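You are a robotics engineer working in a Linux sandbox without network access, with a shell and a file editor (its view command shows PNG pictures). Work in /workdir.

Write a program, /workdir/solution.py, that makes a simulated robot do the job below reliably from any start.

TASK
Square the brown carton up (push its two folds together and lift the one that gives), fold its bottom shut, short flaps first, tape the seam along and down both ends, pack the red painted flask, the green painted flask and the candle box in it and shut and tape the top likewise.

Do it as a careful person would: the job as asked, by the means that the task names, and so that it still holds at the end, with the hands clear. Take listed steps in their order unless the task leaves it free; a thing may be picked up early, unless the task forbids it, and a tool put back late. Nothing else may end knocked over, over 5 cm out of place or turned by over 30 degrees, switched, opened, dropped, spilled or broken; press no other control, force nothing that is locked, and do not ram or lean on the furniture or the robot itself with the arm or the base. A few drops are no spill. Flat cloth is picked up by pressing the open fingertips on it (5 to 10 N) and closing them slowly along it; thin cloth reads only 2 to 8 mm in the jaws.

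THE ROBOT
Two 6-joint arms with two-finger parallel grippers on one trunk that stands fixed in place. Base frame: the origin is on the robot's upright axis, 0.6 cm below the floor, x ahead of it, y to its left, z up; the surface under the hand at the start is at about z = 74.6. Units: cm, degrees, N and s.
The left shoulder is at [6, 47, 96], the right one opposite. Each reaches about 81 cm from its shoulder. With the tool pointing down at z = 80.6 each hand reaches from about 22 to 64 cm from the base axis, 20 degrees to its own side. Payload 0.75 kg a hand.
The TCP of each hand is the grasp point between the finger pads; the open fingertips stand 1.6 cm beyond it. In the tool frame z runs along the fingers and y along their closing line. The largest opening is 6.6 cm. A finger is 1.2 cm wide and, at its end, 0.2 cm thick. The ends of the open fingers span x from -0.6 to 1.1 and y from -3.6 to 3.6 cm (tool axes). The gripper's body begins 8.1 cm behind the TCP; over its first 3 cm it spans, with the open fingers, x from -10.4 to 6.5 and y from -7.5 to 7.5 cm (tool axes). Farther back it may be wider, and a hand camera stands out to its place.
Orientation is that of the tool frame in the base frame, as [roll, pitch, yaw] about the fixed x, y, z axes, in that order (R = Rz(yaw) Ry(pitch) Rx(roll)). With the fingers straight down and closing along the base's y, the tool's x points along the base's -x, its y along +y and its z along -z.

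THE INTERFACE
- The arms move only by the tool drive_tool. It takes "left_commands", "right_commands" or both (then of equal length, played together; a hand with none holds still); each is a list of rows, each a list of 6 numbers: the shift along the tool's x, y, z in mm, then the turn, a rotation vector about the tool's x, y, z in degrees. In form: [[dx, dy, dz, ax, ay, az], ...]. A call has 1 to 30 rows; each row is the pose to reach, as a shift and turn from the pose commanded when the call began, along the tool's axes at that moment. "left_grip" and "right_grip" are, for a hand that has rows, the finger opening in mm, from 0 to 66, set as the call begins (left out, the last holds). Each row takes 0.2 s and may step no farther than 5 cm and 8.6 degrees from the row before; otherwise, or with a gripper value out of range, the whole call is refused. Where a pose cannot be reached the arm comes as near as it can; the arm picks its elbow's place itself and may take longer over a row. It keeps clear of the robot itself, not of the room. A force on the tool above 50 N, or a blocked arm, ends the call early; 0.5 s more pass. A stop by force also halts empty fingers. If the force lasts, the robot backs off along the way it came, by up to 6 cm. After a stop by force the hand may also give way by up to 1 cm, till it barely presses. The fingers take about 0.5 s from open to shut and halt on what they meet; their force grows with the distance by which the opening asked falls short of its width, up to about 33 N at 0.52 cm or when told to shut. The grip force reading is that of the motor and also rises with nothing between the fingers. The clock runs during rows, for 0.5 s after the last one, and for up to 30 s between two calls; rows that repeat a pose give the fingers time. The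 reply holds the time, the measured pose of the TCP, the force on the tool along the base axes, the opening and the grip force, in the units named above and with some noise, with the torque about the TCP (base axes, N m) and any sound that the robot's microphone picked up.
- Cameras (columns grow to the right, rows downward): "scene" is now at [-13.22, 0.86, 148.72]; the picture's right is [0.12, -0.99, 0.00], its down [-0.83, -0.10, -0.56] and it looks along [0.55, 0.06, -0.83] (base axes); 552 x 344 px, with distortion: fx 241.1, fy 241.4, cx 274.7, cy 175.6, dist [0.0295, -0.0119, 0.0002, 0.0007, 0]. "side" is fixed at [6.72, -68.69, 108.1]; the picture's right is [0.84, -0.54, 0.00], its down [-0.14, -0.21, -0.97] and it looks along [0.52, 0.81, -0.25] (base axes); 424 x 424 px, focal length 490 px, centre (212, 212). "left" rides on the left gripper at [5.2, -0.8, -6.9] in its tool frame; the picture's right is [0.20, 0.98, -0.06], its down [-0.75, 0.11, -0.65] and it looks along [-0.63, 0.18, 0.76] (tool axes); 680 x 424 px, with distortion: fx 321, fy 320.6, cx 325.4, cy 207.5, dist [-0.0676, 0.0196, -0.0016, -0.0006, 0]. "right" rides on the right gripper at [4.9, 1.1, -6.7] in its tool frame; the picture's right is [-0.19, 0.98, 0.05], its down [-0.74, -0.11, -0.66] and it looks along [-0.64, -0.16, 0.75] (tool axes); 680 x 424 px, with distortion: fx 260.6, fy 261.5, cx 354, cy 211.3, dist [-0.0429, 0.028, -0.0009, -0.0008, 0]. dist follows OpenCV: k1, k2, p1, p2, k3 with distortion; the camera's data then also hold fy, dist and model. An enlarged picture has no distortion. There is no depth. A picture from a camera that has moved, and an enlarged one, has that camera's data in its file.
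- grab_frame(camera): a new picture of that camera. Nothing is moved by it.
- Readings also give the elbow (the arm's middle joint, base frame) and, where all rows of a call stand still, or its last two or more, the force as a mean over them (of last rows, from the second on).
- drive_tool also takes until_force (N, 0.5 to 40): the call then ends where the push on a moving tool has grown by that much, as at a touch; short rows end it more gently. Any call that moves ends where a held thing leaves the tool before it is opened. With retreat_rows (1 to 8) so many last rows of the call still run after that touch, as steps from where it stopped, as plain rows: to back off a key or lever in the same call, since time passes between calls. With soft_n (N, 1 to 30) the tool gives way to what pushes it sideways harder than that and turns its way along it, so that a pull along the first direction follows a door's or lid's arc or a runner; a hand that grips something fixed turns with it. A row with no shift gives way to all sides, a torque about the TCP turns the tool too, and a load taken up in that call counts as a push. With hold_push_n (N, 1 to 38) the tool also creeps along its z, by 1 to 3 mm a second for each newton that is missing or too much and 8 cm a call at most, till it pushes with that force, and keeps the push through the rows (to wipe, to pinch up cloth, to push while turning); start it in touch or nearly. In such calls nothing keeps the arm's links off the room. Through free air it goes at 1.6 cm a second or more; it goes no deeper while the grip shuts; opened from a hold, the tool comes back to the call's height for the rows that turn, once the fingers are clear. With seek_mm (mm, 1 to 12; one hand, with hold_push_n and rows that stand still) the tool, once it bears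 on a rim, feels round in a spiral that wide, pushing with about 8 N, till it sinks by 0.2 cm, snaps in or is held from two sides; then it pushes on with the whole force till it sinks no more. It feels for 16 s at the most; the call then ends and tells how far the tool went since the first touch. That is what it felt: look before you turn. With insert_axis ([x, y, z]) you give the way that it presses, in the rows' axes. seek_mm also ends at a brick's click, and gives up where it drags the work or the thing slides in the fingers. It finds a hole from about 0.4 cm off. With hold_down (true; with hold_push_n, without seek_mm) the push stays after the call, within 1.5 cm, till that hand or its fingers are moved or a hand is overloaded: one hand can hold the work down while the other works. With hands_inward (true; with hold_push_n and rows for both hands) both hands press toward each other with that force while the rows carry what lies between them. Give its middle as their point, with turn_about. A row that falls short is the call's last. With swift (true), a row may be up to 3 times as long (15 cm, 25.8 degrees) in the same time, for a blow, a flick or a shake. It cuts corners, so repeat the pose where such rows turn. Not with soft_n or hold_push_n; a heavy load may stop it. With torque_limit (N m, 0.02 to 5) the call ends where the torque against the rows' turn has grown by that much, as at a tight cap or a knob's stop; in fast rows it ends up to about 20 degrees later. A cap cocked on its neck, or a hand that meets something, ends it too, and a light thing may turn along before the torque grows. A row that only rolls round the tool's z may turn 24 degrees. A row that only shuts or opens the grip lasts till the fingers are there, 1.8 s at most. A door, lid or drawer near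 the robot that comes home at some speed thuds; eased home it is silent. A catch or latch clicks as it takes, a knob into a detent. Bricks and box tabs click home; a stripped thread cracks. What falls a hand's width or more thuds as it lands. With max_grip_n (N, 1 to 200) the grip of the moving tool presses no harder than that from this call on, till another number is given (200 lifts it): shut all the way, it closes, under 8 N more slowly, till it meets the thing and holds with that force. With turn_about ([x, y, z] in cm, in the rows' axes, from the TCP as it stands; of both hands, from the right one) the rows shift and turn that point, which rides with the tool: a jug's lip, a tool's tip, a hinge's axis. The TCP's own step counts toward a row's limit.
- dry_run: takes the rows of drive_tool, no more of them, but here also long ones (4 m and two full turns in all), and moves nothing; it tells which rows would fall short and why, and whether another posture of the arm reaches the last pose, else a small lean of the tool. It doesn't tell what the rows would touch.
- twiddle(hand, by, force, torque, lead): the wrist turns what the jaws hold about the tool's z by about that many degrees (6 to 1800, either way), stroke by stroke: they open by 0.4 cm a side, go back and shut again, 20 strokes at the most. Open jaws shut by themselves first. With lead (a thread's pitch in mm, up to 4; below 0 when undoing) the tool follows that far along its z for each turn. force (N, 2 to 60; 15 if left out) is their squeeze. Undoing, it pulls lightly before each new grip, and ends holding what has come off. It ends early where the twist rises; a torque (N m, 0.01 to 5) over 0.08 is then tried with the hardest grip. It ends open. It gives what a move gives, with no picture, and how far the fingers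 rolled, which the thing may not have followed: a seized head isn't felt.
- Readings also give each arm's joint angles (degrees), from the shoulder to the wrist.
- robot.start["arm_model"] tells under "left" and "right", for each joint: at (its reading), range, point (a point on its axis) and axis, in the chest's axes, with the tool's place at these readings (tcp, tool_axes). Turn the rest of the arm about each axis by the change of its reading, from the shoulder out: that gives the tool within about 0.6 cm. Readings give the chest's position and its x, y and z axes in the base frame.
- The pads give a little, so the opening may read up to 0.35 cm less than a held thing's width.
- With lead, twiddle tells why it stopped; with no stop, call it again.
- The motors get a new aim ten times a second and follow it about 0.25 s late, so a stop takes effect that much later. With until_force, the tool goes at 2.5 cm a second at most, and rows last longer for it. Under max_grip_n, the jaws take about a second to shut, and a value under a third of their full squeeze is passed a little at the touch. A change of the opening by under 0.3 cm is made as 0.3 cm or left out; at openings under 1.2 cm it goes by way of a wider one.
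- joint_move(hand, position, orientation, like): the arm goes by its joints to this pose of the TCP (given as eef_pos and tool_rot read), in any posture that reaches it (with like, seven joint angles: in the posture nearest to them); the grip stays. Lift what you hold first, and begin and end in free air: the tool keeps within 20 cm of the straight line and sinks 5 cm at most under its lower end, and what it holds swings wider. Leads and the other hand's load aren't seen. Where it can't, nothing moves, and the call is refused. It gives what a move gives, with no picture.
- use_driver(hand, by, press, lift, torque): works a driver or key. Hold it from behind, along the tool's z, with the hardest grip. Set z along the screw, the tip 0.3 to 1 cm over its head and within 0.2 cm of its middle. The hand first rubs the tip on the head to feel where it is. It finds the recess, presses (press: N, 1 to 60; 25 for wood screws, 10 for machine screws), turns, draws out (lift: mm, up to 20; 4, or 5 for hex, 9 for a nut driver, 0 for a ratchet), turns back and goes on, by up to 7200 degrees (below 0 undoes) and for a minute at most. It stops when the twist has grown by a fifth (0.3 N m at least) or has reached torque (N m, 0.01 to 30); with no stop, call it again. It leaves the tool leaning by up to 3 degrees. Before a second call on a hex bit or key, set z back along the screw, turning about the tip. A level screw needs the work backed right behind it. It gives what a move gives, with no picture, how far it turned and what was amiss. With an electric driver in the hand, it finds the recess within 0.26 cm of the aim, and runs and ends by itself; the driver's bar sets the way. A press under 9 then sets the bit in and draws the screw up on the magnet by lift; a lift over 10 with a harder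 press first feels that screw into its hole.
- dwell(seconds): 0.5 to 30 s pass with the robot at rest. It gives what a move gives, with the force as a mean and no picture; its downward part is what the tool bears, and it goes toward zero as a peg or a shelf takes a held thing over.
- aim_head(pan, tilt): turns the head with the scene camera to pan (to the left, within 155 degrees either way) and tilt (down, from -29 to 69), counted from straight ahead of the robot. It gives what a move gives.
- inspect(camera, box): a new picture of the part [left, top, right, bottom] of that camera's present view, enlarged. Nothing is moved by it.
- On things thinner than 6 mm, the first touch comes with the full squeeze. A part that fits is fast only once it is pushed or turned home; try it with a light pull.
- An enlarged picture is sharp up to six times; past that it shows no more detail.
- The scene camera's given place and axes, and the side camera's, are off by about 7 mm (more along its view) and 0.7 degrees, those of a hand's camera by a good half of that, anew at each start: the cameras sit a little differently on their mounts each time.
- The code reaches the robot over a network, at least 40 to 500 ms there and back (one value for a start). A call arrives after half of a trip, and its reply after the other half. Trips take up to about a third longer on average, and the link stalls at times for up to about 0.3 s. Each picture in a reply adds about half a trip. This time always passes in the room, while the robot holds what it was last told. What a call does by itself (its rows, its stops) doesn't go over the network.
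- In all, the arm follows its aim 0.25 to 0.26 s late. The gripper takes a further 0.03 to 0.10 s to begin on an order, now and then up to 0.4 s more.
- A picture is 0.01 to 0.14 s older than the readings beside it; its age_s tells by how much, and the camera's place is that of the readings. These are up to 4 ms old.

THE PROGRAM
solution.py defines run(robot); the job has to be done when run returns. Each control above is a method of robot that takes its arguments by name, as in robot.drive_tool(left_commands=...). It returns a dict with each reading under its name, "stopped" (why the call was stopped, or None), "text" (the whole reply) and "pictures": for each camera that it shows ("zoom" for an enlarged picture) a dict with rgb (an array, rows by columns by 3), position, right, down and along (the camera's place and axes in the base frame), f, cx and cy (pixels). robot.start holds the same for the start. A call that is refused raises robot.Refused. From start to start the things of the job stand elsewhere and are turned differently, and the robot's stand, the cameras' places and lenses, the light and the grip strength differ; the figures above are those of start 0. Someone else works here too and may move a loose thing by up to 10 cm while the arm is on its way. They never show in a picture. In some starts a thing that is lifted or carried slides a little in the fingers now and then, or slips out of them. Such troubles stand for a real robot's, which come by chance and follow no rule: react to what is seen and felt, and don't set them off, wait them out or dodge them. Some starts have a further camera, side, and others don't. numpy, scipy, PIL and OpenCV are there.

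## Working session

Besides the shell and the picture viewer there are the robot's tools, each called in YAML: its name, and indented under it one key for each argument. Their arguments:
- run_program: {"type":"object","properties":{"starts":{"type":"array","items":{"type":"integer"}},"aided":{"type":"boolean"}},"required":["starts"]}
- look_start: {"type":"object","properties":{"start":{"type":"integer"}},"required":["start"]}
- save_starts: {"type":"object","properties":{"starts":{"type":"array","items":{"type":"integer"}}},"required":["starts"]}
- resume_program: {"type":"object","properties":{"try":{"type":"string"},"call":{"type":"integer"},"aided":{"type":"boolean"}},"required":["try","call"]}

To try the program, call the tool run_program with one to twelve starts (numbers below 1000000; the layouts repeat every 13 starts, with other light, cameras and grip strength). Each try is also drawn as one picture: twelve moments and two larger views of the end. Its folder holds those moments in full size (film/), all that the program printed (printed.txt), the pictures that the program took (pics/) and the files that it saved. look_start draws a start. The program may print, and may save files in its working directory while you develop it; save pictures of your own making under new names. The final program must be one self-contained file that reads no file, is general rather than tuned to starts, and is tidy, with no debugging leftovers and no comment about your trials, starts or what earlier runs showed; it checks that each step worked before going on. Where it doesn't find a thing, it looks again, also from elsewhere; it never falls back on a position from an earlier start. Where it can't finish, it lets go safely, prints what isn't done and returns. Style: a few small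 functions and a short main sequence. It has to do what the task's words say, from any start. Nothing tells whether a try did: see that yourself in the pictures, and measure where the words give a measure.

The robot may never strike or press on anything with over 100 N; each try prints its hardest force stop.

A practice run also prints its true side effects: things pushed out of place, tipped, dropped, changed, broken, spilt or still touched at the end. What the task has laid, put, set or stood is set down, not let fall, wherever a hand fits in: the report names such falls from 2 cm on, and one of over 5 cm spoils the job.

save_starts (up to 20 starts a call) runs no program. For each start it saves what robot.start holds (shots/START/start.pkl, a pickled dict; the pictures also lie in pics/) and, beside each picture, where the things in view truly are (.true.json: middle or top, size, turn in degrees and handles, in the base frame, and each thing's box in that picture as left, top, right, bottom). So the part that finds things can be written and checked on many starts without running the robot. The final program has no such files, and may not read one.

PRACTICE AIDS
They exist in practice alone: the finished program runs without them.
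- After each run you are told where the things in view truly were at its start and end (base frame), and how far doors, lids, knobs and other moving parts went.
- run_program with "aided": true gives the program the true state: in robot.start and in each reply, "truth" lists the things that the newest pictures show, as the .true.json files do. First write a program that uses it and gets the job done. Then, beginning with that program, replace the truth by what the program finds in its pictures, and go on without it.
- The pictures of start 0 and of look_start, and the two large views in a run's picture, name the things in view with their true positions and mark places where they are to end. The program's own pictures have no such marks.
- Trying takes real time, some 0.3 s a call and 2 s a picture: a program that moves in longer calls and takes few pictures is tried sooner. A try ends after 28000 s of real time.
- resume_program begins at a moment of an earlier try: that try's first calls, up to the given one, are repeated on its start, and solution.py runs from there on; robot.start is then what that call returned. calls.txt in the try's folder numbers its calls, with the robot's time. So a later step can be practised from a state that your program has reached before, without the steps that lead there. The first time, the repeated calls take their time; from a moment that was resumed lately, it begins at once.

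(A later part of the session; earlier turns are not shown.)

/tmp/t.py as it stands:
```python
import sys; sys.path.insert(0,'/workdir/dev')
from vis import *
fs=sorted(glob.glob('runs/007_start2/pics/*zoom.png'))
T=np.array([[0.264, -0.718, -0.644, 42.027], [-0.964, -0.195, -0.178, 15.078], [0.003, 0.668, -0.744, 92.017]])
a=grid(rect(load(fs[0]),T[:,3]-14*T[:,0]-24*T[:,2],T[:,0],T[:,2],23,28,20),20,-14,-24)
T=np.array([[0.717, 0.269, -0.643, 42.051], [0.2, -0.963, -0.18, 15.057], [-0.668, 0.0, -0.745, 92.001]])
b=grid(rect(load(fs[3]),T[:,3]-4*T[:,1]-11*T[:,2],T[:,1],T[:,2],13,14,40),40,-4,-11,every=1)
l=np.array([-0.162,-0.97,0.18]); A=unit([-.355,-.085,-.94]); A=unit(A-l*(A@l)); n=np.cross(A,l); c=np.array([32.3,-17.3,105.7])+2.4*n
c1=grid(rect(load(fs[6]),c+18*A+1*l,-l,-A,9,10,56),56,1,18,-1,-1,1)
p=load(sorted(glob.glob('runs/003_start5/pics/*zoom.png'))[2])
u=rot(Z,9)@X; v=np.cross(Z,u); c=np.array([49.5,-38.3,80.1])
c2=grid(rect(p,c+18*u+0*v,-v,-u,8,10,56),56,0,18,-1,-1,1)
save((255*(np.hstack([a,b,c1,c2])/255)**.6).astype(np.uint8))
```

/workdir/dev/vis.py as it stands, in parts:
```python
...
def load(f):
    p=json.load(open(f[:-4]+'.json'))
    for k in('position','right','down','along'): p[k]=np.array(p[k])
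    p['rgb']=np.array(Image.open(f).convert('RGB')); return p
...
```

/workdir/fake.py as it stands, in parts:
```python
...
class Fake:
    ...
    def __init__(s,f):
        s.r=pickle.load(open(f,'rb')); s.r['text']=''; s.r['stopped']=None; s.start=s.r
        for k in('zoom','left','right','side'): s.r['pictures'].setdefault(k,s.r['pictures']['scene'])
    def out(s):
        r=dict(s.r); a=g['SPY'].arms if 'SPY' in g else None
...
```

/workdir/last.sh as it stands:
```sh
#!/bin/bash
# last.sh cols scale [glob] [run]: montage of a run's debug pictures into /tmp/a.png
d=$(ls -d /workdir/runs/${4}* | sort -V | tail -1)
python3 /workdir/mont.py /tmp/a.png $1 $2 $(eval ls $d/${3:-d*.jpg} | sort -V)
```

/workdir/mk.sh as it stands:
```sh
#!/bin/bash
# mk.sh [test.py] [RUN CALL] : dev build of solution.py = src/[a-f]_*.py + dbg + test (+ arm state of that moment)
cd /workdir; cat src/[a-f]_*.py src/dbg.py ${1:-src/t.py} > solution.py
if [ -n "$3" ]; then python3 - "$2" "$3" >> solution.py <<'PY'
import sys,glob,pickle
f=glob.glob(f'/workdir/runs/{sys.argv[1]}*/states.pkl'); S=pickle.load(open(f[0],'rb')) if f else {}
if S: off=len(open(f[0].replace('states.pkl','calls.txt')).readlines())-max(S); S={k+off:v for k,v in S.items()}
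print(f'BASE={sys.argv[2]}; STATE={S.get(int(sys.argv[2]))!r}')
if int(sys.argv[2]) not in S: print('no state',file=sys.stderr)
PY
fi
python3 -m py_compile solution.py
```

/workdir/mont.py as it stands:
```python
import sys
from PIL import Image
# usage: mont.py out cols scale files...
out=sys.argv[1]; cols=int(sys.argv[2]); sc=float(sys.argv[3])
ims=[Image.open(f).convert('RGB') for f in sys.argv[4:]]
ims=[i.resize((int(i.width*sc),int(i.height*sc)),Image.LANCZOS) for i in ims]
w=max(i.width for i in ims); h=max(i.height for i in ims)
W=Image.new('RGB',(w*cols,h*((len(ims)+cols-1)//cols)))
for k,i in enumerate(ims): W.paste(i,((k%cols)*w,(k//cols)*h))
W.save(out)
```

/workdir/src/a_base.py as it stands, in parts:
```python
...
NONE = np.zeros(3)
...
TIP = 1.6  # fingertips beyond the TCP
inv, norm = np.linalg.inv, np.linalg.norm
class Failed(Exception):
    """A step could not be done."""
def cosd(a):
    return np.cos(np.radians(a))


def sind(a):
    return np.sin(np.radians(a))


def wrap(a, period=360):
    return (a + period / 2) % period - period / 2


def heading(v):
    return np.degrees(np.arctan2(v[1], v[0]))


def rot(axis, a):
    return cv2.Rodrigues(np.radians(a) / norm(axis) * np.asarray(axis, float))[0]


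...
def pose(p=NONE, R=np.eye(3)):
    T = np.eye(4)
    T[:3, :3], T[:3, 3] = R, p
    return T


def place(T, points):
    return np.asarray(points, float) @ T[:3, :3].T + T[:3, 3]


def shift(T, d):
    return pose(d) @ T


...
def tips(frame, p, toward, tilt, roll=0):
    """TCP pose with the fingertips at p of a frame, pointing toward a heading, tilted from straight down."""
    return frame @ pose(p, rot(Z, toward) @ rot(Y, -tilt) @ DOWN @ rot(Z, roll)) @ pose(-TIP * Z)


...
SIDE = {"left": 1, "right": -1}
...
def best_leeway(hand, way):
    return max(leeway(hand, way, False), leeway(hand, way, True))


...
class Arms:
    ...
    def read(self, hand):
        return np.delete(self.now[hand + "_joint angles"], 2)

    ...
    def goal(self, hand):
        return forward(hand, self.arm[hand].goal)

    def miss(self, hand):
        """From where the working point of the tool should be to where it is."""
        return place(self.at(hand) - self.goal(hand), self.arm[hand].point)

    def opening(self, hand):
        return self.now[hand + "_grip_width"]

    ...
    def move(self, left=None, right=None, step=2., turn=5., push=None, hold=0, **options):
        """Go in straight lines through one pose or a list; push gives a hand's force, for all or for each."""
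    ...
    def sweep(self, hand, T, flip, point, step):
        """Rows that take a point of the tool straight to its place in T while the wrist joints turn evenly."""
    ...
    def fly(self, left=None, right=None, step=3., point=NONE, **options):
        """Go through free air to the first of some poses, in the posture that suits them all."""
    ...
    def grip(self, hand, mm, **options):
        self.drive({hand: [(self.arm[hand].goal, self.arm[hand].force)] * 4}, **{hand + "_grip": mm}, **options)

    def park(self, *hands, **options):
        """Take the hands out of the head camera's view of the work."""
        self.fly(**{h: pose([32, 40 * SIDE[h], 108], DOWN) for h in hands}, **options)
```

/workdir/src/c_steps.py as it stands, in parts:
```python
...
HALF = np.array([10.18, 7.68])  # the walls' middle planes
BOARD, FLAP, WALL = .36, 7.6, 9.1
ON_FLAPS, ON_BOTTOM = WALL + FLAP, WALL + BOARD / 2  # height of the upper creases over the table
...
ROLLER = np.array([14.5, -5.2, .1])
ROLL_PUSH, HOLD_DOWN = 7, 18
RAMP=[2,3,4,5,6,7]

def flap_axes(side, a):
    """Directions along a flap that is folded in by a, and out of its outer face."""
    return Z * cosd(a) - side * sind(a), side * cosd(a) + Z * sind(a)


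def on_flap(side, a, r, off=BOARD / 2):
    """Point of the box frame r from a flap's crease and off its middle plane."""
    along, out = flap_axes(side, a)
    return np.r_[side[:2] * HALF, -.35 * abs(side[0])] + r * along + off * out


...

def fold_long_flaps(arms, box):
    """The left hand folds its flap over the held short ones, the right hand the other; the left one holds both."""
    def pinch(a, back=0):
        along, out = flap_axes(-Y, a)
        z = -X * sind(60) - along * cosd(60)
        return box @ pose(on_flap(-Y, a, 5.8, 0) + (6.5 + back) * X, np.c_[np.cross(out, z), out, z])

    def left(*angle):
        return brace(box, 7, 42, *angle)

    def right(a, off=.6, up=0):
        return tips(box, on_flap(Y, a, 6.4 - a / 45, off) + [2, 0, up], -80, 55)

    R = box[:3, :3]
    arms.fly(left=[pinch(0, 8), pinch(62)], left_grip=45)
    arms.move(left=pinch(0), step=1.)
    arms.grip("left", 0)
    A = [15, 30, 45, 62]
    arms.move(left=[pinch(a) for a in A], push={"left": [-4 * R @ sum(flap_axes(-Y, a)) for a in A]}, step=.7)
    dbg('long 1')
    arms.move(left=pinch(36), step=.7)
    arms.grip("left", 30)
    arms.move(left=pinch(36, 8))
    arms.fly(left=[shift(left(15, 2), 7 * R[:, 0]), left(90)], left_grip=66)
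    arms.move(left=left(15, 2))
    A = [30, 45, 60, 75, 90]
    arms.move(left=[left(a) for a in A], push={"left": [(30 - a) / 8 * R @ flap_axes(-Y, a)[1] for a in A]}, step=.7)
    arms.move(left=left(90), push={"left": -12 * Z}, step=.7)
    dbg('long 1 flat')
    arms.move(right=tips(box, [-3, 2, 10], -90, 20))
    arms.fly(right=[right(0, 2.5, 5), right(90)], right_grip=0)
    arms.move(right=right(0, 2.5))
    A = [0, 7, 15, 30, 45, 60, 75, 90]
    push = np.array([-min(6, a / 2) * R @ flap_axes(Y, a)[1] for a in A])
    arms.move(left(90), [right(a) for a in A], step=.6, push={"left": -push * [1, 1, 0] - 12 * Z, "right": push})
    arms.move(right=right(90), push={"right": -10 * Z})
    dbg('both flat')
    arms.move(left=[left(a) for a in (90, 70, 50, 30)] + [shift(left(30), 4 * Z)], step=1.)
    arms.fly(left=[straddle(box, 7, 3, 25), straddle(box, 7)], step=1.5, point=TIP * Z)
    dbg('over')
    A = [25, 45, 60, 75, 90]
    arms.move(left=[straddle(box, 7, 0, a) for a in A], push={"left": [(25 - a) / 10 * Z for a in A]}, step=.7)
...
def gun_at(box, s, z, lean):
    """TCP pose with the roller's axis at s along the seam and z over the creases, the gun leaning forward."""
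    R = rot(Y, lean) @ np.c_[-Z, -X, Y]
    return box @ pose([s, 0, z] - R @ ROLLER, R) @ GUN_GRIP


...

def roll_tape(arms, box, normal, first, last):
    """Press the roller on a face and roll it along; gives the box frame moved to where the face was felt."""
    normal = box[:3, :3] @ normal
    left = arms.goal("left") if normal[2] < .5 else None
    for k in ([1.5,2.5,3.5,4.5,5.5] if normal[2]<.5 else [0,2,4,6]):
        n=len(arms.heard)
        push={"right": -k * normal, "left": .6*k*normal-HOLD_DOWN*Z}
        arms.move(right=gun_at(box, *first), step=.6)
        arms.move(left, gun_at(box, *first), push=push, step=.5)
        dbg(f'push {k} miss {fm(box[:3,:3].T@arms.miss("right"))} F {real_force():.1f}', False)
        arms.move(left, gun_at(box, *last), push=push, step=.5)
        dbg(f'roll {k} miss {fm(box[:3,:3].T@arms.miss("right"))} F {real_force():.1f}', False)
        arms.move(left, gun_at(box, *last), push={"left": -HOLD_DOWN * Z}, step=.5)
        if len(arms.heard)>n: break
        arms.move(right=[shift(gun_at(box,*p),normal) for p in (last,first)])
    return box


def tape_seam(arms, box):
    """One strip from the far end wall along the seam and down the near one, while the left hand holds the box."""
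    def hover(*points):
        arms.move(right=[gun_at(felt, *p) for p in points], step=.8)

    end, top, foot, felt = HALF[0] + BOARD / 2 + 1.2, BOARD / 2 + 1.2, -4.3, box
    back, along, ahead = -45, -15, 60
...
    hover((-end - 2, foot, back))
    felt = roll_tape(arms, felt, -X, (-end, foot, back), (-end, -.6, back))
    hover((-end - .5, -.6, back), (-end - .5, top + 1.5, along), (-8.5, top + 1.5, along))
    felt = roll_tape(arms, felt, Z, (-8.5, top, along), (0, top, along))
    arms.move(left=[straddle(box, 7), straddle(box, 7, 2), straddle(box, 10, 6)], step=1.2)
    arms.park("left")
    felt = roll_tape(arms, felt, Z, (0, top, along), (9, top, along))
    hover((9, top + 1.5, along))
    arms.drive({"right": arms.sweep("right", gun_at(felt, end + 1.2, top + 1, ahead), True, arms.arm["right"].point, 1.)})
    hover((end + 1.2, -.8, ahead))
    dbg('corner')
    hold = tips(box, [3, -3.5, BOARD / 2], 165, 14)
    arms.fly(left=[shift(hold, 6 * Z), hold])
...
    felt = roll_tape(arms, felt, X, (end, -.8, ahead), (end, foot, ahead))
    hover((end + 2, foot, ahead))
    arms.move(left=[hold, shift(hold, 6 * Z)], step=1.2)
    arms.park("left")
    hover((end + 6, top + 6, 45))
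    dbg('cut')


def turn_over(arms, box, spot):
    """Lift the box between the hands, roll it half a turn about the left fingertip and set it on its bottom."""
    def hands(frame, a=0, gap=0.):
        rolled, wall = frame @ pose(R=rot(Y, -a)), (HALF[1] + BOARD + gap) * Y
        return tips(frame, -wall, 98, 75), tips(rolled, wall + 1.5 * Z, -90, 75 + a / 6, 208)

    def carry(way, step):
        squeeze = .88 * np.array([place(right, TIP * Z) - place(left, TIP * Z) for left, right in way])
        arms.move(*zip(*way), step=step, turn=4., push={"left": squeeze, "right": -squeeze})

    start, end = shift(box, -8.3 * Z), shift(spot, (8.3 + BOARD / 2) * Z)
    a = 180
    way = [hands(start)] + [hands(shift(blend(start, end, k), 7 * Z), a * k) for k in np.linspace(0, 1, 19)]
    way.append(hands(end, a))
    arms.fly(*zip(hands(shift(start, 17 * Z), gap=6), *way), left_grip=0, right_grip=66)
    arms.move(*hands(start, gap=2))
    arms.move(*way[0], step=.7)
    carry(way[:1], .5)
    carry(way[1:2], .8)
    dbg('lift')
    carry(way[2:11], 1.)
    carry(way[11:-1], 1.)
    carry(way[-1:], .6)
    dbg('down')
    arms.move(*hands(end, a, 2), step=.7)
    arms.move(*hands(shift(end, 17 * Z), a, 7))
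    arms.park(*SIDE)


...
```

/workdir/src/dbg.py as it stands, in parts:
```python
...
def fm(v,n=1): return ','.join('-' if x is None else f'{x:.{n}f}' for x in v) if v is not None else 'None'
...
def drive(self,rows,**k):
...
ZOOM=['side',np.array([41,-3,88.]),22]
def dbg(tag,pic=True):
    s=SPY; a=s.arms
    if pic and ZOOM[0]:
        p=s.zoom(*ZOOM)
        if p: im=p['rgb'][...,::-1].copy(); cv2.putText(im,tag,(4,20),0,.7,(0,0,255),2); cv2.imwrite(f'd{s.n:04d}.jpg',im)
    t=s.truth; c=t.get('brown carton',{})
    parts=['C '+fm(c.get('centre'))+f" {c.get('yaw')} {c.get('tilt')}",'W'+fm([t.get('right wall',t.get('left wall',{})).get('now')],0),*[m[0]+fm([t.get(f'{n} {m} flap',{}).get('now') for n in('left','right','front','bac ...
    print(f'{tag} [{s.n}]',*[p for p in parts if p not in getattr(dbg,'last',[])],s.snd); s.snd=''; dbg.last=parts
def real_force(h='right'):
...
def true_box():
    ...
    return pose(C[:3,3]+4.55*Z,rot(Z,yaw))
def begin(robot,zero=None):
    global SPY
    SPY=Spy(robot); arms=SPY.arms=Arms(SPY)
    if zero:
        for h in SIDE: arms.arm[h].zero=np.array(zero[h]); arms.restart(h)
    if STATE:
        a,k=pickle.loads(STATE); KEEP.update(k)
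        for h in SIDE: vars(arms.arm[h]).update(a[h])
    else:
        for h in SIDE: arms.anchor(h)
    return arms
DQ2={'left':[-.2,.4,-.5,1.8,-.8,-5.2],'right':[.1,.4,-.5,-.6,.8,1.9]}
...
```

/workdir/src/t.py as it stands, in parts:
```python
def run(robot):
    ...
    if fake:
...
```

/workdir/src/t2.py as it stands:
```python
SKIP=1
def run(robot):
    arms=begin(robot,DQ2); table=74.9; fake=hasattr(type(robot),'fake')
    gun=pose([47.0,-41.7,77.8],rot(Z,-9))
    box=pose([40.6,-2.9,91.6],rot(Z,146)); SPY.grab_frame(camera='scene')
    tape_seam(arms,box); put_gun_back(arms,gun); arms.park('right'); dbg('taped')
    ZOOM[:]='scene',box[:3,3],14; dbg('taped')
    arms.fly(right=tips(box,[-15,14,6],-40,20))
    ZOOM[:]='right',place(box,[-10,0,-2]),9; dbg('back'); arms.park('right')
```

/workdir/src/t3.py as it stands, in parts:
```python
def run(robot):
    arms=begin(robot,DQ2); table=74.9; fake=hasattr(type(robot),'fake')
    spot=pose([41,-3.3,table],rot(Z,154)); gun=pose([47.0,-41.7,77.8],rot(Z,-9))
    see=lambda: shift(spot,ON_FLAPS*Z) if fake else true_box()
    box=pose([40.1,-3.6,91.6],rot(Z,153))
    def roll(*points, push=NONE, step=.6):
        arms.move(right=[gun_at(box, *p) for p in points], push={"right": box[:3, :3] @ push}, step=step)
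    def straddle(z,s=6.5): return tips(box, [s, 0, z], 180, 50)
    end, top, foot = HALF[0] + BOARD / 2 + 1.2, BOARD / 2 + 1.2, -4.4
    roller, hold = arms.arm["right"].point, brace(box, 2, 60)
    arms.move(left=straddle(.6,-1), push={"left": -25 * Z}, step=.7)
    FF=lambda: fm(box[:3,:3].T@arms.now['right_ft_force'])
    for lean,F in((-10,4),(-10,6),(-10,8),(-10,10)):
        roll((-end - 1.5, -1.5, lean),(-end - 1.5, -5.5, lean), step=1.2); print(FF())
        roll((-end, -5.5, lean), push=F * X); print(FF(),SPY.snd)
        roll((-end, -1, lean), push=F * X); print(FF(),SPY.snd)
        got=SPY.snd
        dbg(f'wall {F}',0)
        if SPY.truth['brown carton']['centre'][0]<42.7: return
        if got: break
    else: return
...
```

resume_program:
  try: "057_start2"
  call: 117
  aided: true

```text
start 2: the program ran to its end; ended at 378 s after 74 calls; force stops 0; side effects: none; picture: runs/058_start2/film.png
truly, at the start (base frame, cm): brown carton middle [45.2, -2.1, 75.1], turned -90.0 degrees; red painted flask middle [49.3, 22.9, 77.1], turned 73.0 degrees; brown carton inside top [41.2, -2.1, 82.8], turned -90.0 degrees; green painted flask middle [41.1, 27.8, 77.1], turned -84.0 degrees; candle box middle [57.5, 23.0, 77.0], turned -122.0 degrees; order tray middle [49.0, 24.3, 75.8], turned -99.0 degrees; brown carton back bottom flap middle [36.7, -17.1, 76.0], turned to 0.0 degrees (shut 90.0, open 0.0); brown carton front bottom flap middle [36.8, -2.1, 75.1], turned to 0.0 degrees (shut 90.0, open 0.0); brown carton left bottom flap middle [37.2, 0.4, 75.8], turned to 0.0 degrees (shut 90.0, open 0.0); brown carton right bottom flap middle [37.1, -19.6, 75.4], turned to -0.0 degrees (shut 90.0, open 0.0); brown carton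 back wall middle [45.1, -17.1, 76.0], turned to 178.0 degrees (shut 90.0, open 0.0); brown carton left wall middle [45.2, 0.4, 75.8], turned to 2.0 degrees (shut 90.0, open 0.0); brown carton back top flap middle [53.5, -17.2, 76.0], turned to 0.0 degrees (shut 90.0, open 0.0); brown carton left top flap middle [53.2, 0.3, 75.8], turned to 0.0 degrees (shut 90.0, open 0.0); brown carton front top flap middle [53.6, -2.2, 75.1], turned to 0.0 degrees (shut 90.0, open 0.0); checked cloth middle [71.2, 49.9, 77.0], its own corners [[78.0, 49.3, 78.0], [76.5, 41.9, 75.1], [77.1, 43.8, 77.8], [67.5, 60.9, 75.0]], 22% lying open
truly, at the end (base frame, cm): brown carton middle [45.5, 3.3, 87.1], turned 144.0 degrees; red painted flask middle [49.3, 22.9, 77.1], turned 73.0 degrees; green painted flask middle [41.1, 27.8, 77.1], turned -84.0 degrees; candle box middle [57.5, 23.0, 77.0], turned -122.0 degrees; red tape gun middle [47.5, -41.8, 77.8], turned -9.0 degrees; brown carton back bottom flap middle [38.1, -6.6, 94.0], turned to 52.4 degrees (shut 90.0, open 0.0); brown carton back wall middle [36.3, -9.0, 87.1], turned to 91.3 degrees (shut 90.0, open 0.0); brown carton left bottom flap middle [46.1, -6.5, 91.4], turned to 88.0 degrees (shut 90.0, open 0.0); order tray middle [49.0, 24.3, 75.8], turned -99.0 degrees; brown carton left wall middle [49.2, -8.8, 87.1], turned to 88.7 degrees (shut 90.0, open 0.0); brown carton right wall middle [32.6, 3.1, 87.1], turned to 88.7 degrees (shut 90.0, open 0.0); brown carton back top flap middle [36.3, -9.0, 78.7], turned to 0.8 degrees (shut 90.0, open 0.0); brown carton right bottom flap middle [35.7, 0.8, 91.4], turned to 88.0 degrees (shut 90.0, open 0.0); brown carton front bottom flap middle [43.7, 0.8, 94.0], turned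 to 52.1 degrees (shut 90.0, open 0.0)
truly, parts that move: brown carton back bottom flap turns from 90 (shut) to 0 (open) degrees: 0 at the start, -1.8 to 90.3 on the way, 52.4 at the end; brown carton front bottom flap turns from 90 (shut) to 0 (open) degrees: 0 at the start, -1.3 to 90.4 on the way, 52.1 at the end; brown carton left bottom flap turns from 90 (shut) to 0 (open) degrees: 0 at the start, 0 to 93.6 on the way, 88 at the end; brown carton right bottom flap turns from 90 (shut) to 0 (open) degrees: -0 at the start, -0 to 105.5 on the way, 88 at the end; brown carton back wall turns from 90 (shut) to 0 (open) degrees: 178 at the start, 91.3 to 178 on the way, 91.3 at the end; brown carton left wall turns from 90 (shut) to 0 (open) degrees: 2 at the start, 2 to 88.7 on the way, 88.7 at the end; brown carton back top flap turns from 90 (shut) to 0 (open) degrees: 0 at the start, -1.2 to 4.3 on the way, 0.8 at the end; brown carton left top flap turns from 90 (shut) to 0 (open) degrees: 0 at the start, 0 to 0 on the way, 0 at the end
push 1.5 miss -0.1,-0.0,-0.4 F 1.8 [122] C 45.1,3.3,87.1 146.0 90 W88 b90,90,90,90 t-,0,2,-1 l-0.4,-0.2,-0.3 r0.1,-0.0,-0.4 slip 0.4,-0.2,-0.1 g2.2 
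roll 1.5 miss -0.1,0.1,-0.3 F 1.8 [123] r0.0,-0.1,-0.3 slip 0.5,-0.1,-0.0 g2.2 
push 2.5 miss -0.1,0.0,-0.3 F 2.8 [127] r0.1,-0.1,-0.3 slip 0.5,-0.1,-0.1 g2.2 
roll 2.5 miss -0.1,0.0,-0.3 F 2.8 [128] r0.0,-0.1,-0.3 
push 3.5 miss 0.0,-0.1,-0.3 F 3.5 [132] l-0.4,-0.1,-0.3 r0.0,0.1,-0.3 slip 0.4,-0.1,0.0 g2.2 
roll 3.5 miss 0.1,0.1,-0.5 F 3.5 [133] r-0.1,-0.0,-0.5 slip 0.4,-0.1,-0.0 g2.2  rip
push 0 miss -0.4,-0.4,0.3 F 0.3 [137] r0.5,0.1,0.3 slip 0.4,-0.1,0.0 g2.2 
roll 0 miss -0.3,-0.2,0.1 F 0.4 [138] r0.3,0.0,0.1 slip 0.4,-0.0,0.1 g2.2  snap
push 0 miss 0.0,-0.5,1.1 F 0.4 [143] C 44.9,3.3,87.1 145.0 90 b90,90,84,83 t0,0,1,0 l-0.3,-0.2,0.1 r0.2,0.4,1.1 
roll 0 miss -0.1,-0.7,1.2 F 0.4 [144] b89,89,82,81 r0.4,0.5,1.2 slip 0.4,-0.1,0.1 g2.2 
push 2 miss 0.2,-0.5,0.8 F -0.1 [148] C 44.8,3.3,87.1 145.0 90 b90,90,85,84 t0,0,1,1 l-0.3,-0.2,0.0 r0.2,0.5,0.8 
roll 2 miss -0.4,-0.4,0.7 F 0.4 [149] C 44.8,3.2,87.1 145.0 90 b90,90,86,85 t0,0,0,1 r0.6,0.2,0.7 slip 0.5,-0.1,0.1 g2.2  rip
corner [156] C 45.5,3.3,87.1 144.0 90 W89 b88,88,52,52 t0,0,2,1 l-0.3,-0.2,0.1 r-0.0,0.1,0.2 slip 0.5,0.1,0.0 g2.2  rip
push 1.5 miss 0.0,-0.1,-0.2 F -1.7 [160] C 45.6,3.3,87.1 144.0 90 b89,88,70,54 l0.1,-0.0,0.2 r-0.0,0.1,-0.2 slip 0.5,0.1,0.1 g2.2 
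roll 1.5 miss -0.0,-0.1,0.3 F -1.7 [161] C 45.6,3.2,87.1 144.0 90 r0.1,0.1,0.3 slip 0.5,0.2,0.1 g2.2 
push 2.5 miss -0.1,-0.1,-0.0 F -2.5 [165] C 45.6,3.3,87.1 144.0 90 r0.1,-0.0,-0.0 slip 0.5,0.1,0.2 g2.2 
roll 2.5 miss -0.2,-0.1,0.3 F -2.5 [166] l0.0,-0.0,0.2 r0.2,-0.0,0.3 slip 0.4,0.1,0.2 g2.2 
push 3.5 miss -0.1,-0.0,-0.1 F -3.5 [170] r0.1,-0.1,-0.1 slip 0.5,0.1,0.1 g2.2 
roll 3.5 miss -0.3,-0.0,0.5 F -3.5 [171] r0.3,-0.1,0.5 slip 0.5,-0.0,0.1 g2.2  rip
cut [177] C 45.5,3.3,87.1 144.0 90 b88,88,52,52 l-0.2,-0.2,0.2 r-0.2,0.2,0.2 slip 0.6,0.1,0.1 g2.2  snap
taped [186] r-0.0,-0.0,-0.0  
taped [187] 
back [190] t0,0,1,1 r0.1,0.1,-0.1
```

```bash
cd /workdir
python3 - <<'EOF'
s=open('src/c_steps.py').read()
a=s.index('def roll_tape'); b=s.index('def turn_over')
s=s[:a]+'''def roll_tape(arms, box, normal, first, last, pieces=1):
    """Roll the gun along a face, listening for the tape; gives the box frame as the roller found it."""
    on_top, R = normal[2] > 0, box[:3, :3]
    left, marks = None if on_top else arms.goal("left"), np.linspace(first, last, pieces + 1)
    for a, b in zip(marks, marks[1:]):
        for aside, harder in TRIES.pop(0) if TRIES else ((0, 1), (0, 1.2), (1.3, 1.2), (-1.3, 1.2)):
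            frame, heard = shift(box, aside * R[:, 1]), len(arms.heard)
            force = R @ (harder * np.array([1.5, 0, -7]) if on_top else -harder * 4.6 * normal)
            push = {"right": force, "left": -.6 * force - HOLD_DOWN * Z}
            if not arms.arm["right"].force.any():
                arms.move(right=gun_at(frame, *a), step=.6)
            arms.move(left, [gun_at(frame, *a), gun_at(frame, *b)], push=push, step=.5)
            dbg(f'roll {fm(b)} {aside} miss {fm(R.T@arms.miss("right"))} F {real_force():.1f}', False)
            if norm(arms.miss("right")) > 3:
                raise Failed("the tape gun caught on the box")
            if any("rip" in sound for sound in arms.heard[heard:]):
                break
            arms.move(left, [gun_at(frame, *b)] + [gun_at(shift(frame, R @ normal), *p) for p in (b, a)],
                      push={"left": -HOLD_DOWN * Z}, step=.8)
        else:
            raise Failed("the tape did not stick")
        if not TRIES: box = frame
    felt = shift(box, R @ normal * (arms.miss("right") @ R @ normal))
    arms.move(left, gun_at(felt, *last), push={"left": -HOLD_DOWN * Z}, step=.6)
    return felt


def tape_seam(arms, box):
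    """One strip from the far end wall along the seam and down the near one, while the left hand holds the box."""
    def hover(*points):
        arms.move(right=[gun_at(felt, *p) for p in points], step=.8)

    def lift_left():
        arms.move(left=[shift(arms.goal("left"), box[:3, :3] @ d) for d in (NONE, 2 * Z, [2, -2, 6])], step=1.2)
        arms.park("left")

    end, top, foot, felt = HALF[0] + BOARD / 2 + 1.2, BOARD / 2 + 1.2, -4.8, box
    back, along, ahead = -45, -15, 60
    if not SKIP: arms.fly(right=[gun_at(box, *p) for p in [(-end - 3, 5, along), (-end, foot, back), (9, top, along)]], step=2.)
    hover((-end - 2, foot, back))
    felt = roll_tape(arms, felt, -X, (-end, foot, back), (-end, .4, back))
    hover((-end - .5, .4, back), (-end - .5, top + 1.5, along), (-8.3, top + 1.5, along))
    felt = roll_tape(arms, felt, Z, (-8.3, top, along), (.7, top, along), 3)
    lift_left()
    felt = roll_tape(arms, felt, Z, (.7, top, along), (9.5, top, along), 3)
    hover((10.5, top + 1.5, along))
    arms.drive({"right": arms.sweep("right", gun_at(felt, end + 1.2, top + 1, ahead), True, arms.arm["right"].point, 1.)})
    hover((end + 1.2, -.8, ahead))
    dbg('corner')
    hold = tips(box, [3, -3.5, BOARD / 2], 165, 14)
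    arms.fly(left=[shift(hold, 6 * Z), hold])
    arms.move(left=[hold] * 2, push={"left": [NONE, -HOLD_DOWN * Z]}, step=.8)
    felt = roll_tape(arms, felt, X, (end, -.8, ahead), (end, foot - .5, ahead))
    hover((end + 2, foot, ahead))
    lift_left()
    hover((end + 6, top + 6, 45))
    dbg('cut')


'''+s[b:]
s=s.replace("ROLL_PUSH, HOLD_DOWN = 7, 18\nRAMP=[2,3,4,5,6,7]","HOLD_DOWN = 18\nTRIES=[]")
open('src/c_steps.py','w').write(s)
t=open('src/t2.py').read()
open('src/t2.py','w').write(t+"TRIES=[[(0,1)],[(a,1) for a in(2.4,2,1.6,1.2,.8,0)],[(-a,1) for a in(2.4,2,1.6,1.2,.8,0)],[(0,1)]]\n")
EOF
./mk.sh src/t2.py 057 117
```

```text
(no output)
```

resume_program:
  try: "057_start2"
  call: 117
  aided: true

```text
start 2: the program ran to its end; ended at 382 s after 64 calls; force stops 0; side effects: none; picture: runs/059_start2/film.png
truly, at the start (base frame, cm): brown carton middle [45.2, -2.1, 75.1], turned -90.0 degrees; red painted flask middle [49.3, 22.9, 77.1], turned 73.0 degrees; brown carton inside top [41.2, -2.1, 82.8], turned -90.0 degrees; green painted flask middle [41.1, 27.8, 77.1], turned -84.0 degrees; candle box middle [57.5, 23.0, 77.0], turned -122.0 degrees; order tray middle [49.0, 24.3, 75.8], turned -99.0 degrees; brown carton back bottom flap middle [36.7, -17.1, 76.0], turned to 0.0 degrees (shut 90.0, open 0.0); brown carton front bottom flap middle [36.8, -2.1, 75.1], turned to 0.0 degrees (shut 90.0, open 0.0); brown carton left bottom flap middle [37.2, 0.4, 75.8], turned to 0.0 degrees (shut 90.0, open 0.0); brown carton right bottom flap middle [37.1, -19.6, 75.4], turned to -0.0 degrees (shut 90.0, open 0.0); brown carton back wall middle [45.1, -17.1, 76.0], turned to 178.0 degrees (shut 90.0, open 0.0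); brown carton left wall middle [45.2, 0.4, 75.8], turned to 2.0 degrees (shut 90.0, open 0.0); brown carton back top flap middle [53.5, -17.2, 76.0], turned to 0.0 degrees (shut 90.0, open 0.0); brown carton left top flap middle [53.2, 0.3, 75.8], turned to 0.0 degrees (shut 90.0, open 0.0); brown carton front top flap middle [53.6, -2.2, 75.1], turned to 0.0 degrees (shut 90.0, open 0.0); checked cloth middle [71.2, 49.9, 77.0], its own corners [[78.0, 49.3, 78.0], [76.5, 41.9, 75.1], [77.1, 43.8, 77.8], [67.5, 60.9, 75.0]], 22% lying open
truly, at the end (base frame, cm): brown carton middle [45.1, 3.2, 87.1], turned 146.0 degrees; red painted flask middle [49.3, 22.9, 77.1], turned 73.0 degrees; brown carton inside top [40.8, -3.2, 91.0], turned 146.0 degrees; green painted flask middle [41.1, 27.8, 77.1], turned -84.0 degrees; candle box middle [57.5, 23.0, 77.0], turned -122.0 degrees; red tape gun middle [47.5, -41.8, 77.8], turned -9.0 degrees; brown carton back wall middle [36.1, -9.2, 87.1], turned to 92.1 degrees (shut 90.0, open 0.0); brown carton back bottom flap middle [38.2, -6.1, 91.6], turned to 90.3 degrees (shut 90.0, open 0.0); brown carton left bottom flap middle [46.0, -6.5, 91.3], turned to 90.0 degrees (shut 90.0, open 0.0); order tray middle [49.0, 24.3, 75.8], turned -99.0 degrees; brown carton left wall middle [49.0, -8.8, 87.1], turned to 87.9 degrees (shut 90.0, open 0.0); brown carton back top flap middle [36.1, -9.3, 78.7], turned to -0.3 degrees (shut 90.0, open 0.0); brown carton right wall middle [32.2, 2.7, 87.1], turned to 87.9 degrees (shut 90.0, open 0.0); brown carton right bottom flap middle [35.3, 0.4, 91.3], turned to 90.0 degrees (shut 90.0, open 0.0); brown carton front bottom flap middle [43.0, 0.0, 91.6], turned to 90.3 degrees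 (shut 90.0, open 0.0)
truly, parts that move: brown carton back bottom flap turns from 90 (shut) to 0 (open) degrees: 0 at the start, 0 to 90.3 on the way, 90.3 at the end; brown carton front bottom flap turns from 90 (shut) to 0 (open) degrees: 0 at the start, 0 to 90.3 on the way, 90.3 at the end; brown carton left bottom flap turns from 90 (shut) to 0 (open) degrees: 0 at the start, 0 to 90 on the way, 90 at the end; brown carton right bottom flap turns from 90 (shut) to 0 (open) degrees: -0 at the start, -0 to 90 on the way, 90 at the end; brown carton back wall turns from 90 (shut) to 0 (open) degrees: 178 at the start, 92.1 to 178 on the way, 92.1 at the end; brown carton left wall turns from 90 (shut) to 0 (open) degrees: 2 at the start, 2 to 87.9 on the way, 87.9 at the end; brown carton back top flap turns from 90 (shut) to 0 (open) degrees: 0 at the start, -1 to 0 on the way, -0.3 at the end; brown carton left top flap turns from 90 (shut) to 0 (open) degrees: 0 at the start, 0 to 0 on the way, 0 at the end
roll -11.6,0.4,-45.0 0 miss 0.1,0.2,-0.3 F 4.8 [122] C 45.1,3.3,87.1 146.0 90 W88 b90,90,90,90 t0,0,-,-1 l-0.4,-0.2,-0.3 r-0.2,-0.1,-0.3 slip 0.4,-0.2,-0.1 g2.2  rip, rip
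roll -5.3,1.4,-15.0 2.4 miss 0.3,-0.1,0.1 F 1.4 [126] r-0.2,0.2,0.1 slip 0.4,-0.1,0.1 g2.2 
roll -5.3,1.4,-15.0 2 miss 0.2,-0.1,0.1 F 1.1 [129] slip 0.5,-0.2,0.1 g2.2 
roll -5.3,1.4,-15.0 1.6 miss 0.2,0.1,0.0 F 1.5 [132] r-0.2,0.0,0.0 slip 0.4,-0.3,0.1 g2.2 
roll -5.3,1.4,-15.0 1.2 miss 0.3,-0.1,0.0 F 1.2 [135] r-0.2,0.3,0.0 slip 0.4,-0.3,-0.0 g2.2  rip, rip
roll -2.3,1.4,-15.0 -2.4 miss 0.4,-0.0,0.0 F 1.1 [136] l-0.4,-0.2,-0.4 r-0.3,0.2,0.0 slip 0.4,-0.2,0.0 g2.2 
roll -2.3,1.4,-15.0 -2 miss 0.2,-0.1,0.0 F 1.1 [139] r-0.1,0.1,0.0 slip 0.5,-0.2,0.1 g2.2 
roll -2.3,1.4,-15.0 -1.6 miss 0.3,0.1,0.1 F 1.1 [142] l-0.4,-0.1,-0.4 r-0.3,0.1,0.1 slip 0.5,-0.1,0.1 g2.2  rip
roll 0.7,1.4,-15.0 0 miss 0.3,0.1,0.0 F 0.9 [143] r-0.4,0.1,0.0 slip 0.5,-0.2,0.1 g2.2  rip
roll 3.6,1.4,-15.0 0 miss 0.3,0.1,-0.0 F 1.0 [148] l-0.2,-0.0,0.2 r-0.3,0.0,-0.0  rip
roll 6.6,1.4,-15.0 0 miss 0.3,0.2,-0.0 F 0.7 [149] slip 0.4,-0.1,0.1 g2.2  rip
roll 9.5,1.4,-15.0 0 miss 0.7,0.2,-0.1 F 0.5 [150] C 44.0,3.9,88.0 146.0 91 r-0.7,0.3,-0.1 slip 0.4,-0.2,0.1 g2.2  rip
corner [157] C 45.2,3.2,87.1 146.0 90 r-0.1,0.2,0.2 slip 0.5,0.1,0.0 g2.2 
roll 11.6,-5.3,60.0 0 miss -0.4,0.1,0.5 F -4.6 [161] t0,0,-,0 l-0.2,0.0,-0.2 r0.3,-0.3,0.5 slip 0.5,-0.1,0.0 g2.2  rip, rip
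cut [167] C 45.1,3.2,87.1 146.0 90 l-0.2,0.0,0.1 r0.0,0.0,-0.0 slip 0.6,-0.0,0.0 g2.2  snap
taped [176] r-0.1,-0.0,0.1  
taped [177] 
back [180] r0.1,-0.1,-0.1
```

```bash
cd /workdir && ./last.sh 3 .8 'd017[67].jpg runs/059_start2/d0180.jpg'
```

```text
(no output)
```

View /tmp/a.png

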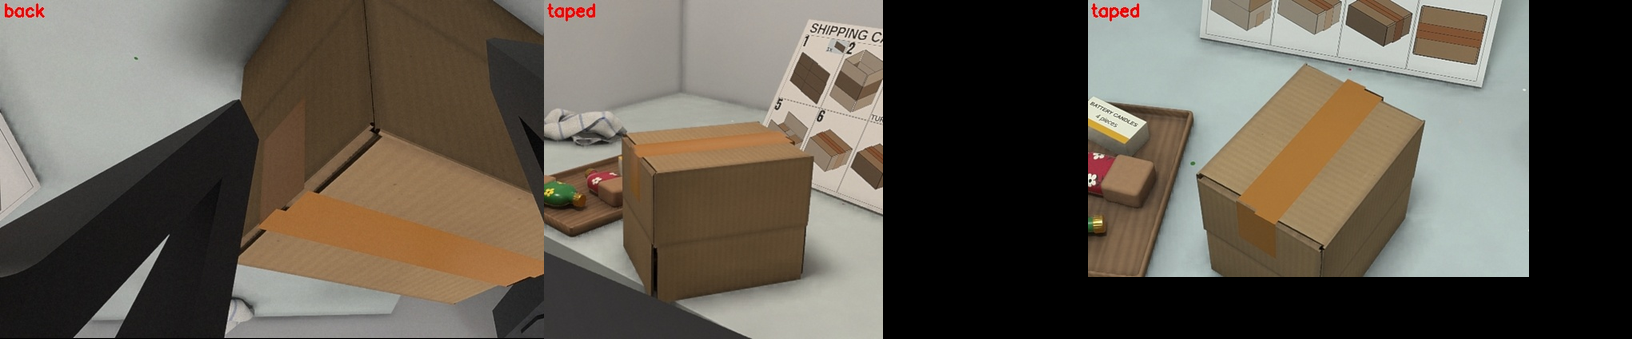

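```bash
cd /workdir
python3 - <<'EOF'
s=open('src/c_steps.py').read()
s=s.replace("TRIES.pop(0) if TRIES else ((0, 1), (0, 1.2), (1.3, 1.2), (-1.3, 1.2))","(0, 1), (0, 1.25), (1.3, 1.15), (-1.3, 1.15)").replace("if not TRIES: box = frame","box = frame").replace("\nTRIES=[]","")
s=s.replace("np.array([1.5, 0, -7])","np.array([1.2, 0, -7])").replace("(9.5, top, along), 3)","(8.5, top, along), 3)").replace("hover((10.5, top + 1.5, along))","hover((9, top + 1.5, along))").replace("(.7, top, along)","(.3, top, along)")
s=s.replace('''    def pinch(a, back=0):
        along, out = flap_axes(-Y, a)
        z = -X * sind(60) - along * cosd(60)
        return box @ pose(on_flap(-Y, a, 5.8, 0) + (6.5 + back) * X, np.c_[np.cross(out, z), out, z])

''','')
s=s.replace('''def fold_long_flaps(arms, box):''','''def pinch(box, a, back=0):
    """Pose of the left hand holding the near end of the left flap."""
    along, out = flap_axes(-Y, a)
    z = -X * sind(60) - along * cosd(60)
    return box @ pose(on_flap(-Y, a, 5.8, 0) + (6.5 + back) * X, np.c_[np.cross(out, z), out, z])


def take_left_flap(arms, box):
    arms.fly(left=[pinch(box, 0, 8), pinch(box, 62)], left_grip=45)
    arms.move(left=pinch(box, 0), step=1.)
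    arms.grip("left", 0)


def fold_long_flaps(arms, box, splay=15):''')
s=s.replace('''    arms.fly(left=[pinch(0, 8), pinch(62)], left_grip=45)
    arms.move(left=pinch(0), step=1.)
    arms.grip("left", 0)
''','''    take_left_flap(arms, box)
''').replace("pinch(a) for","pinch(box, a) for").replace("pinch(36","pinch(box, 36")
s=s.replace('''    def right(a, off=.6, up=0):
        return tips(box, on_flap(Y, a, 6.4 - a / 45, off) + [2, 0, up], -80, 55)''','''    def right(a, away=0):
        return tips(box, on_flap(Y, a, 6.4 - abs(a) / 45, .6) + [2, away, 0], -80, 55)''')
s=s.replace('''    arms.fly(right=[right(0, 2.5, 5), right(90)], right_grip=0)
    arms.move(right=right(0, 2.5))
    A = [0, 7, 15, 30, 45, 60, 75, 90]
    push = np.array([-min(6, a / 2) * R @ flap_axes(Y, a)[1] for a in A])''','''    outside = right(-splay, splay / 17)
    arms.fly(right=[shift(outside, (4 + splay / 10) * Z), outside, right(90)], right_grip=0, point=TIP * Z)
    arms.move(right=[outside, right(-splay)])
    A = np.linspace(-splay, 90, 15)
    push = np.array([-np.clip((a + splay / 2) / 7, 0, 6) * R @ flap_axes(Y, a)[1] for a in A])''')
s+='''

def splay_flap(arms, box):
    """Bend the right flap outward, to make room for the hand that packs."""
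    def right(a, off=-.6, up=0):
        return tips(box, on_flap(Y, a, 5.8, off) + [4, 0, up], -90, 0, 90)

    take_left_flap(arms, box)
    arms.fly(right=[right(0, -3, 5), right(-95)], right_grip=0)
    arms.move(right=right(0, -3), step=1.)
    A = np.linspace(0, -100, 9)
    push = np.array([min(5, -a / 5) * box[:3, :3] @ flap_axes(Y, a)[1] for a in A])
    arms.move(pinch(box, 0), [right(a) for a in A], step=.6, push={"left": -push * [1, 1, 0] - 5 * Z, "right": push})
    dbg('splayed')
    arms.move(pinch(box, 0), [right(-70), right(-40), right(-40, up=6)], step=.8)
    arms.grip("left", 30)
    arms.move(left=pinch(box, 0, 8))
    arms.move(left=shift(pinch(box, 0, 8), 10 * Z))
    arms.park(*SIDE)


def hold_item(item, down=0., roll=0):
    """TCP pose for an item; the hand may be rolled about the fingertip on the item's left."""
    side = pose(3.3 * Y + (1.6 - down) * Z)
    return item @ side @ pose(R=rot(X, -roll)) @ inv(side) @ tips(np.eye(4), [1.4, 0, 1.6 - down], 0, 10)


def pick_item(arms, item, width):
    """One finger comes down beside the item and nudges it, so that the other just clears it."""
    item = max((item @ pose(R=rot(Z, a)) for a in (0, 180)), key=lambda T: best_leeway("left", [hold_item(T)]))
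    slack = 3.3 - width / 2
    nudge, roll = (.7, 18) if slack < .8 else (0, 0)
    first, last = (item @ pose(y * Y) for y in ((nudge - slack, -nudge - slack) if roll else (0, 0)))
    arms.fly(left=[hold_item(first, -6, roll), hold_item(last)], left_grip=66)
    arms.move(left=hold_item(first, -1.5, roll))
    arms.move(left=[hold_item(first, 1.2, roll), hold_item(last, 1.2, roll)], step=.5)
    dbg('nudged')
    arms.move(left=[hold_item(last, 1.2), hold_item(last, 2.2)], step=.5, turn=3.)
    arms.grip("left", 0)
    dbg(f'gripped {arms.opening("left")}')
    arms.move(left=hold_item(last, -3), step=.8)
    dbg(f'lifted {arms.opening("left")}')


def put_item(arms, box, s, z, roll):
    """Lower the held item crosswise into the box, rolled so that the hand keeps off the end flaps."""
    def at(up, aside=0.):
        height = z + 1.6 * cosd(roll) + 2.3 * sind(roll) + up - ON_BOTTOM + 2 * BOARD
        return hold_item(box @ pose([s, aside, height], rot(Y, roll) @ rot(Z, 90)), 2.2)

    above = at(21, 1.2)
    arms.fly(left=[shift(above, [-2, 22, 0]), above, at(0)], step=2.)
    arms.move(left=above)
    arms.move(left=[at(10, 1.2), at(8)], step=1.)
    dbg('half in')
    arms.move(left=at(0), step=.7)
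    dbg('down')
    arms.grip("left", min(66, 10 * arms.opening("left") + 9))
    arms.move(left=at(0) @ pose(-3.5 * Z), step=.7)
    arms.move(left=[shift(T, box[:3, 0] * 3.5 * sind(roll)) for T in (at(8, .8), above)])
    dbg('out')
'''
open('src/c_steps.py','w').write(s)
d=open('src/dbg.py').read()
d=d.replace("def begin(","""def true_item(n):
    SPY.grab_frame(camera='scene'); t=[v for k,v in SPY.truth.items() if k.startswith(n)][0]
    return pose(t['centre'],rot(Z,t['yaw'])),t['size'][1]
def items_in(box):
    SPY.grab_frame(camera='left')
    print('  items',*[f"{k[:3]} {fm(place(inv(box),v['centre']))} {wrap(v['yaw']-heading(box[:3,1]),180):.0f} {v['tilt']};" for k,v in SPY.truth.items() if 'flask' in k or 'candle' in k])
def begin(""")
open('src/dbg.py','w').write(d)
open('src/t3.py','w').write('''def run(robot):
    arms=begin(robot,DQ2); table=74.9; fake=hasattr(type(robot),'fake')
    spot=pose([41,-3.3,table],rot(Z,147)); gun=pose([47.5,-41.8,77.8],rot(Z,-9))
    see=lambda z: shift(spot,z*Z) if fake else true_box()
    if SKIP<1: turn_over(arms,see(ON_FLAPS),spot); dbg('over')
    if SKIP<2: splay_flap(arms,see(ON_BOTTOM)); dbg('splay done')
    for n,(name,*slot) in enumerate((('green p',-6.2,0,30),('red p',.6,0,8),('candle',-2.8,3.2,20))):
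        if SKIP>2+n: continue
        box=see(ON_BOTTOM); item,w=true_item(name); ZOOM[1:]=item[:3,3],8; ZOOM[0]='scene'
        pick_item(arms,item,w); ZOOM[:]='side',box[:3,3]+3*Z,17
        put_item(arms,box,*slot); items_in(box); arms.park('left')
    ZOOM[0]='scene'; dbg('packed')
''')
EOF
./mk.sh src/t3.py 059 181 && python3 fake.py | cut -c1-200
```

```text
["box=see(ON_BOTTOM); item,w=true_item(name); ZOOM[1:]=item[:3,3],8; ZOOM[0]='scene'", "SPY.grab_frame(camera='scene'); t=[v for k,v in SPY.truth.items() if k.startswith(n)][0]"] IndexError('list inde
```

```bash
cd /workdir && ls shots/2/pics; python3 - <<'EOF'
import json,glob
f=glob.glob('/workdir/shots/2/pics/*scene*.true.json')[0]; d=json.load(open(f)); print(type(d), list(d)[:3] if isinstance(d,dict) else d[0])
s=open('fake.py').read()
s=s.replace("s.start=s.r\n","s.start=s.r\n        import json; d=json.load(open(glob.glob('/workdir/shots/2/pics/*scene*.true.json')[0])); d=d if isinstance(d,list) else [v for v in d.values() if isinstance(v,list)][0]; s.r['truth']=[t for t in d if 'carton' not in t['name']]\n")
open('fake.py','w').write(s)
EOF
python3 fake.py | cut -c1-200
```

```text
000_left.json
000_left.png
000_left.true.json
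000_right.json
000_right.png
000_right.true.json
000_scene.json
000_scene.png
000_scene.true.json
000_side.json
000_side.png
000_side.true.json
<class 'dict'> ['time_s', 'things']
# LIMIT left 56,57,14,-4,79,-65 jump 22 ["put_item(arms,box,*slot); items_in(box); arms.park('left')", 'arms.move(left=above)']
# LIMIT left 56,57,14,-4,79,-65 jump 10 ["put_item(arms,box,*slot); items_in(box); arms.park('left')", 'arms.move(left=[at(10, 1.2), at(8)], step=1.)']
# LIMIT left 56,56,14,5,100,-61 jump 23 ["put_item(arms,box,*slot); items_in(box); arms.park('left')", 'arms.move(left=above)']
# LIMIT left 56,56,14,5,100,-61 jump 8 ["put_item(arms,box,*slot); items_in(box); arms.park('left')", 'arms.move(left=[at(10, 1.2), at(8)], step=1.)']
# LIMIT left 56,57,14,4,99,-61 jump 9 ["put_item(arms,box,*slot); items_in(box); arms.park('left')", 'arms.move(left=[shift(T, box[:3, 0] * 3.5 * sind(roll)) for ']
# LIMIT left 56,55,14,4,100,-61 jump 8 ["put_item(arms,box,*slot); items_in(box); arms.park('left')", 'self.fly(**{h: pose([32, 40 * SIDE[h], 108], DOWN) for h in ']
# LIMIT left 55,53,14,0,92,-64 jump 20 ["put_item(arms,box,*slot); items_in(box); arms.park('left')", 'arms.move(left=above)']
# LIMIT left 56,53,14,-0,92,-63 jump 8 ["put_item(arms,box,*slot); items_in(box); arms.park('left')", 'arms.move(left=[at(10, 1.2), at(8)], step=1.)']
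# LIMIT left 56,54,14,-0,91,-63 jump 16 ["put_item(arms,box,*slot); items_in(box); arms.park('left')", 'arms.move(left=[shift(T, box[:3, 0] * 3.5 * sind(roll)) for ']
# LIMIT left 56,53,14,-0,92,-63 jump 8 ["put_item(arms,box,*slot); items_in(box); arms.park('left')", 'self.fly(**{h: pose([32, 40 * SIDE[h], 108], DOWN) for h in ']
```

```bash
cd /workdir && python3 - <<'EOF'
s=open('src/c_steps.py').read()
a=s.index('def put_item')
s=s[:a]+'''def put_item(arms, box, s, z, roll):
    """Lower the held item crosswise into the box, rolled so that the hand keeps off the end flaps."""
    def at(s, z, roll, aside=0.):
        height = z + 1.6 * cosd(roll) + 2.3 * sind(roll) - ON_BOTTOM + 2 * BOARD
        return hold_item(box @ pose([s, aside, height], rot(Y, roll) @ rot(Z, 90)), 2.2)

    way = [at(-3.5, 18.5, 42, 1.2), at(-3, 9.5, 30, 1.2), at(-3, 8, 28), at(s, 4.3, roll), at(s, z, roll)]
    arms.fly(left=[shift(way[0], [2, 24, 0])] + way, step=2.)
    arms.move(left=way[0])
    arms.move(left=way[1:3], step=1., turn=3.)
    dbg('half in')
    arms.move(left=way[3:], step=.7, turn=3.)
    dbg('down')
    arms.grip("left", min(66, 10 * arms.opening("left") + 9))
    arms.move(left=way[-1] @ pose(-3.2 * Z), step=.7)
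    arms.move(left=way[2::-1])
    dbg('out')
'''
open('src/c_steps.py','w').write(s)
EOF
sed -i "s/('red p',.6,0,8)/('red p',.4,0,10)/" src/t3.py; ./mk.sh src/t3.py 059 181 && python3 fake.py | cut -c1-200
```

```text
(no output)
```

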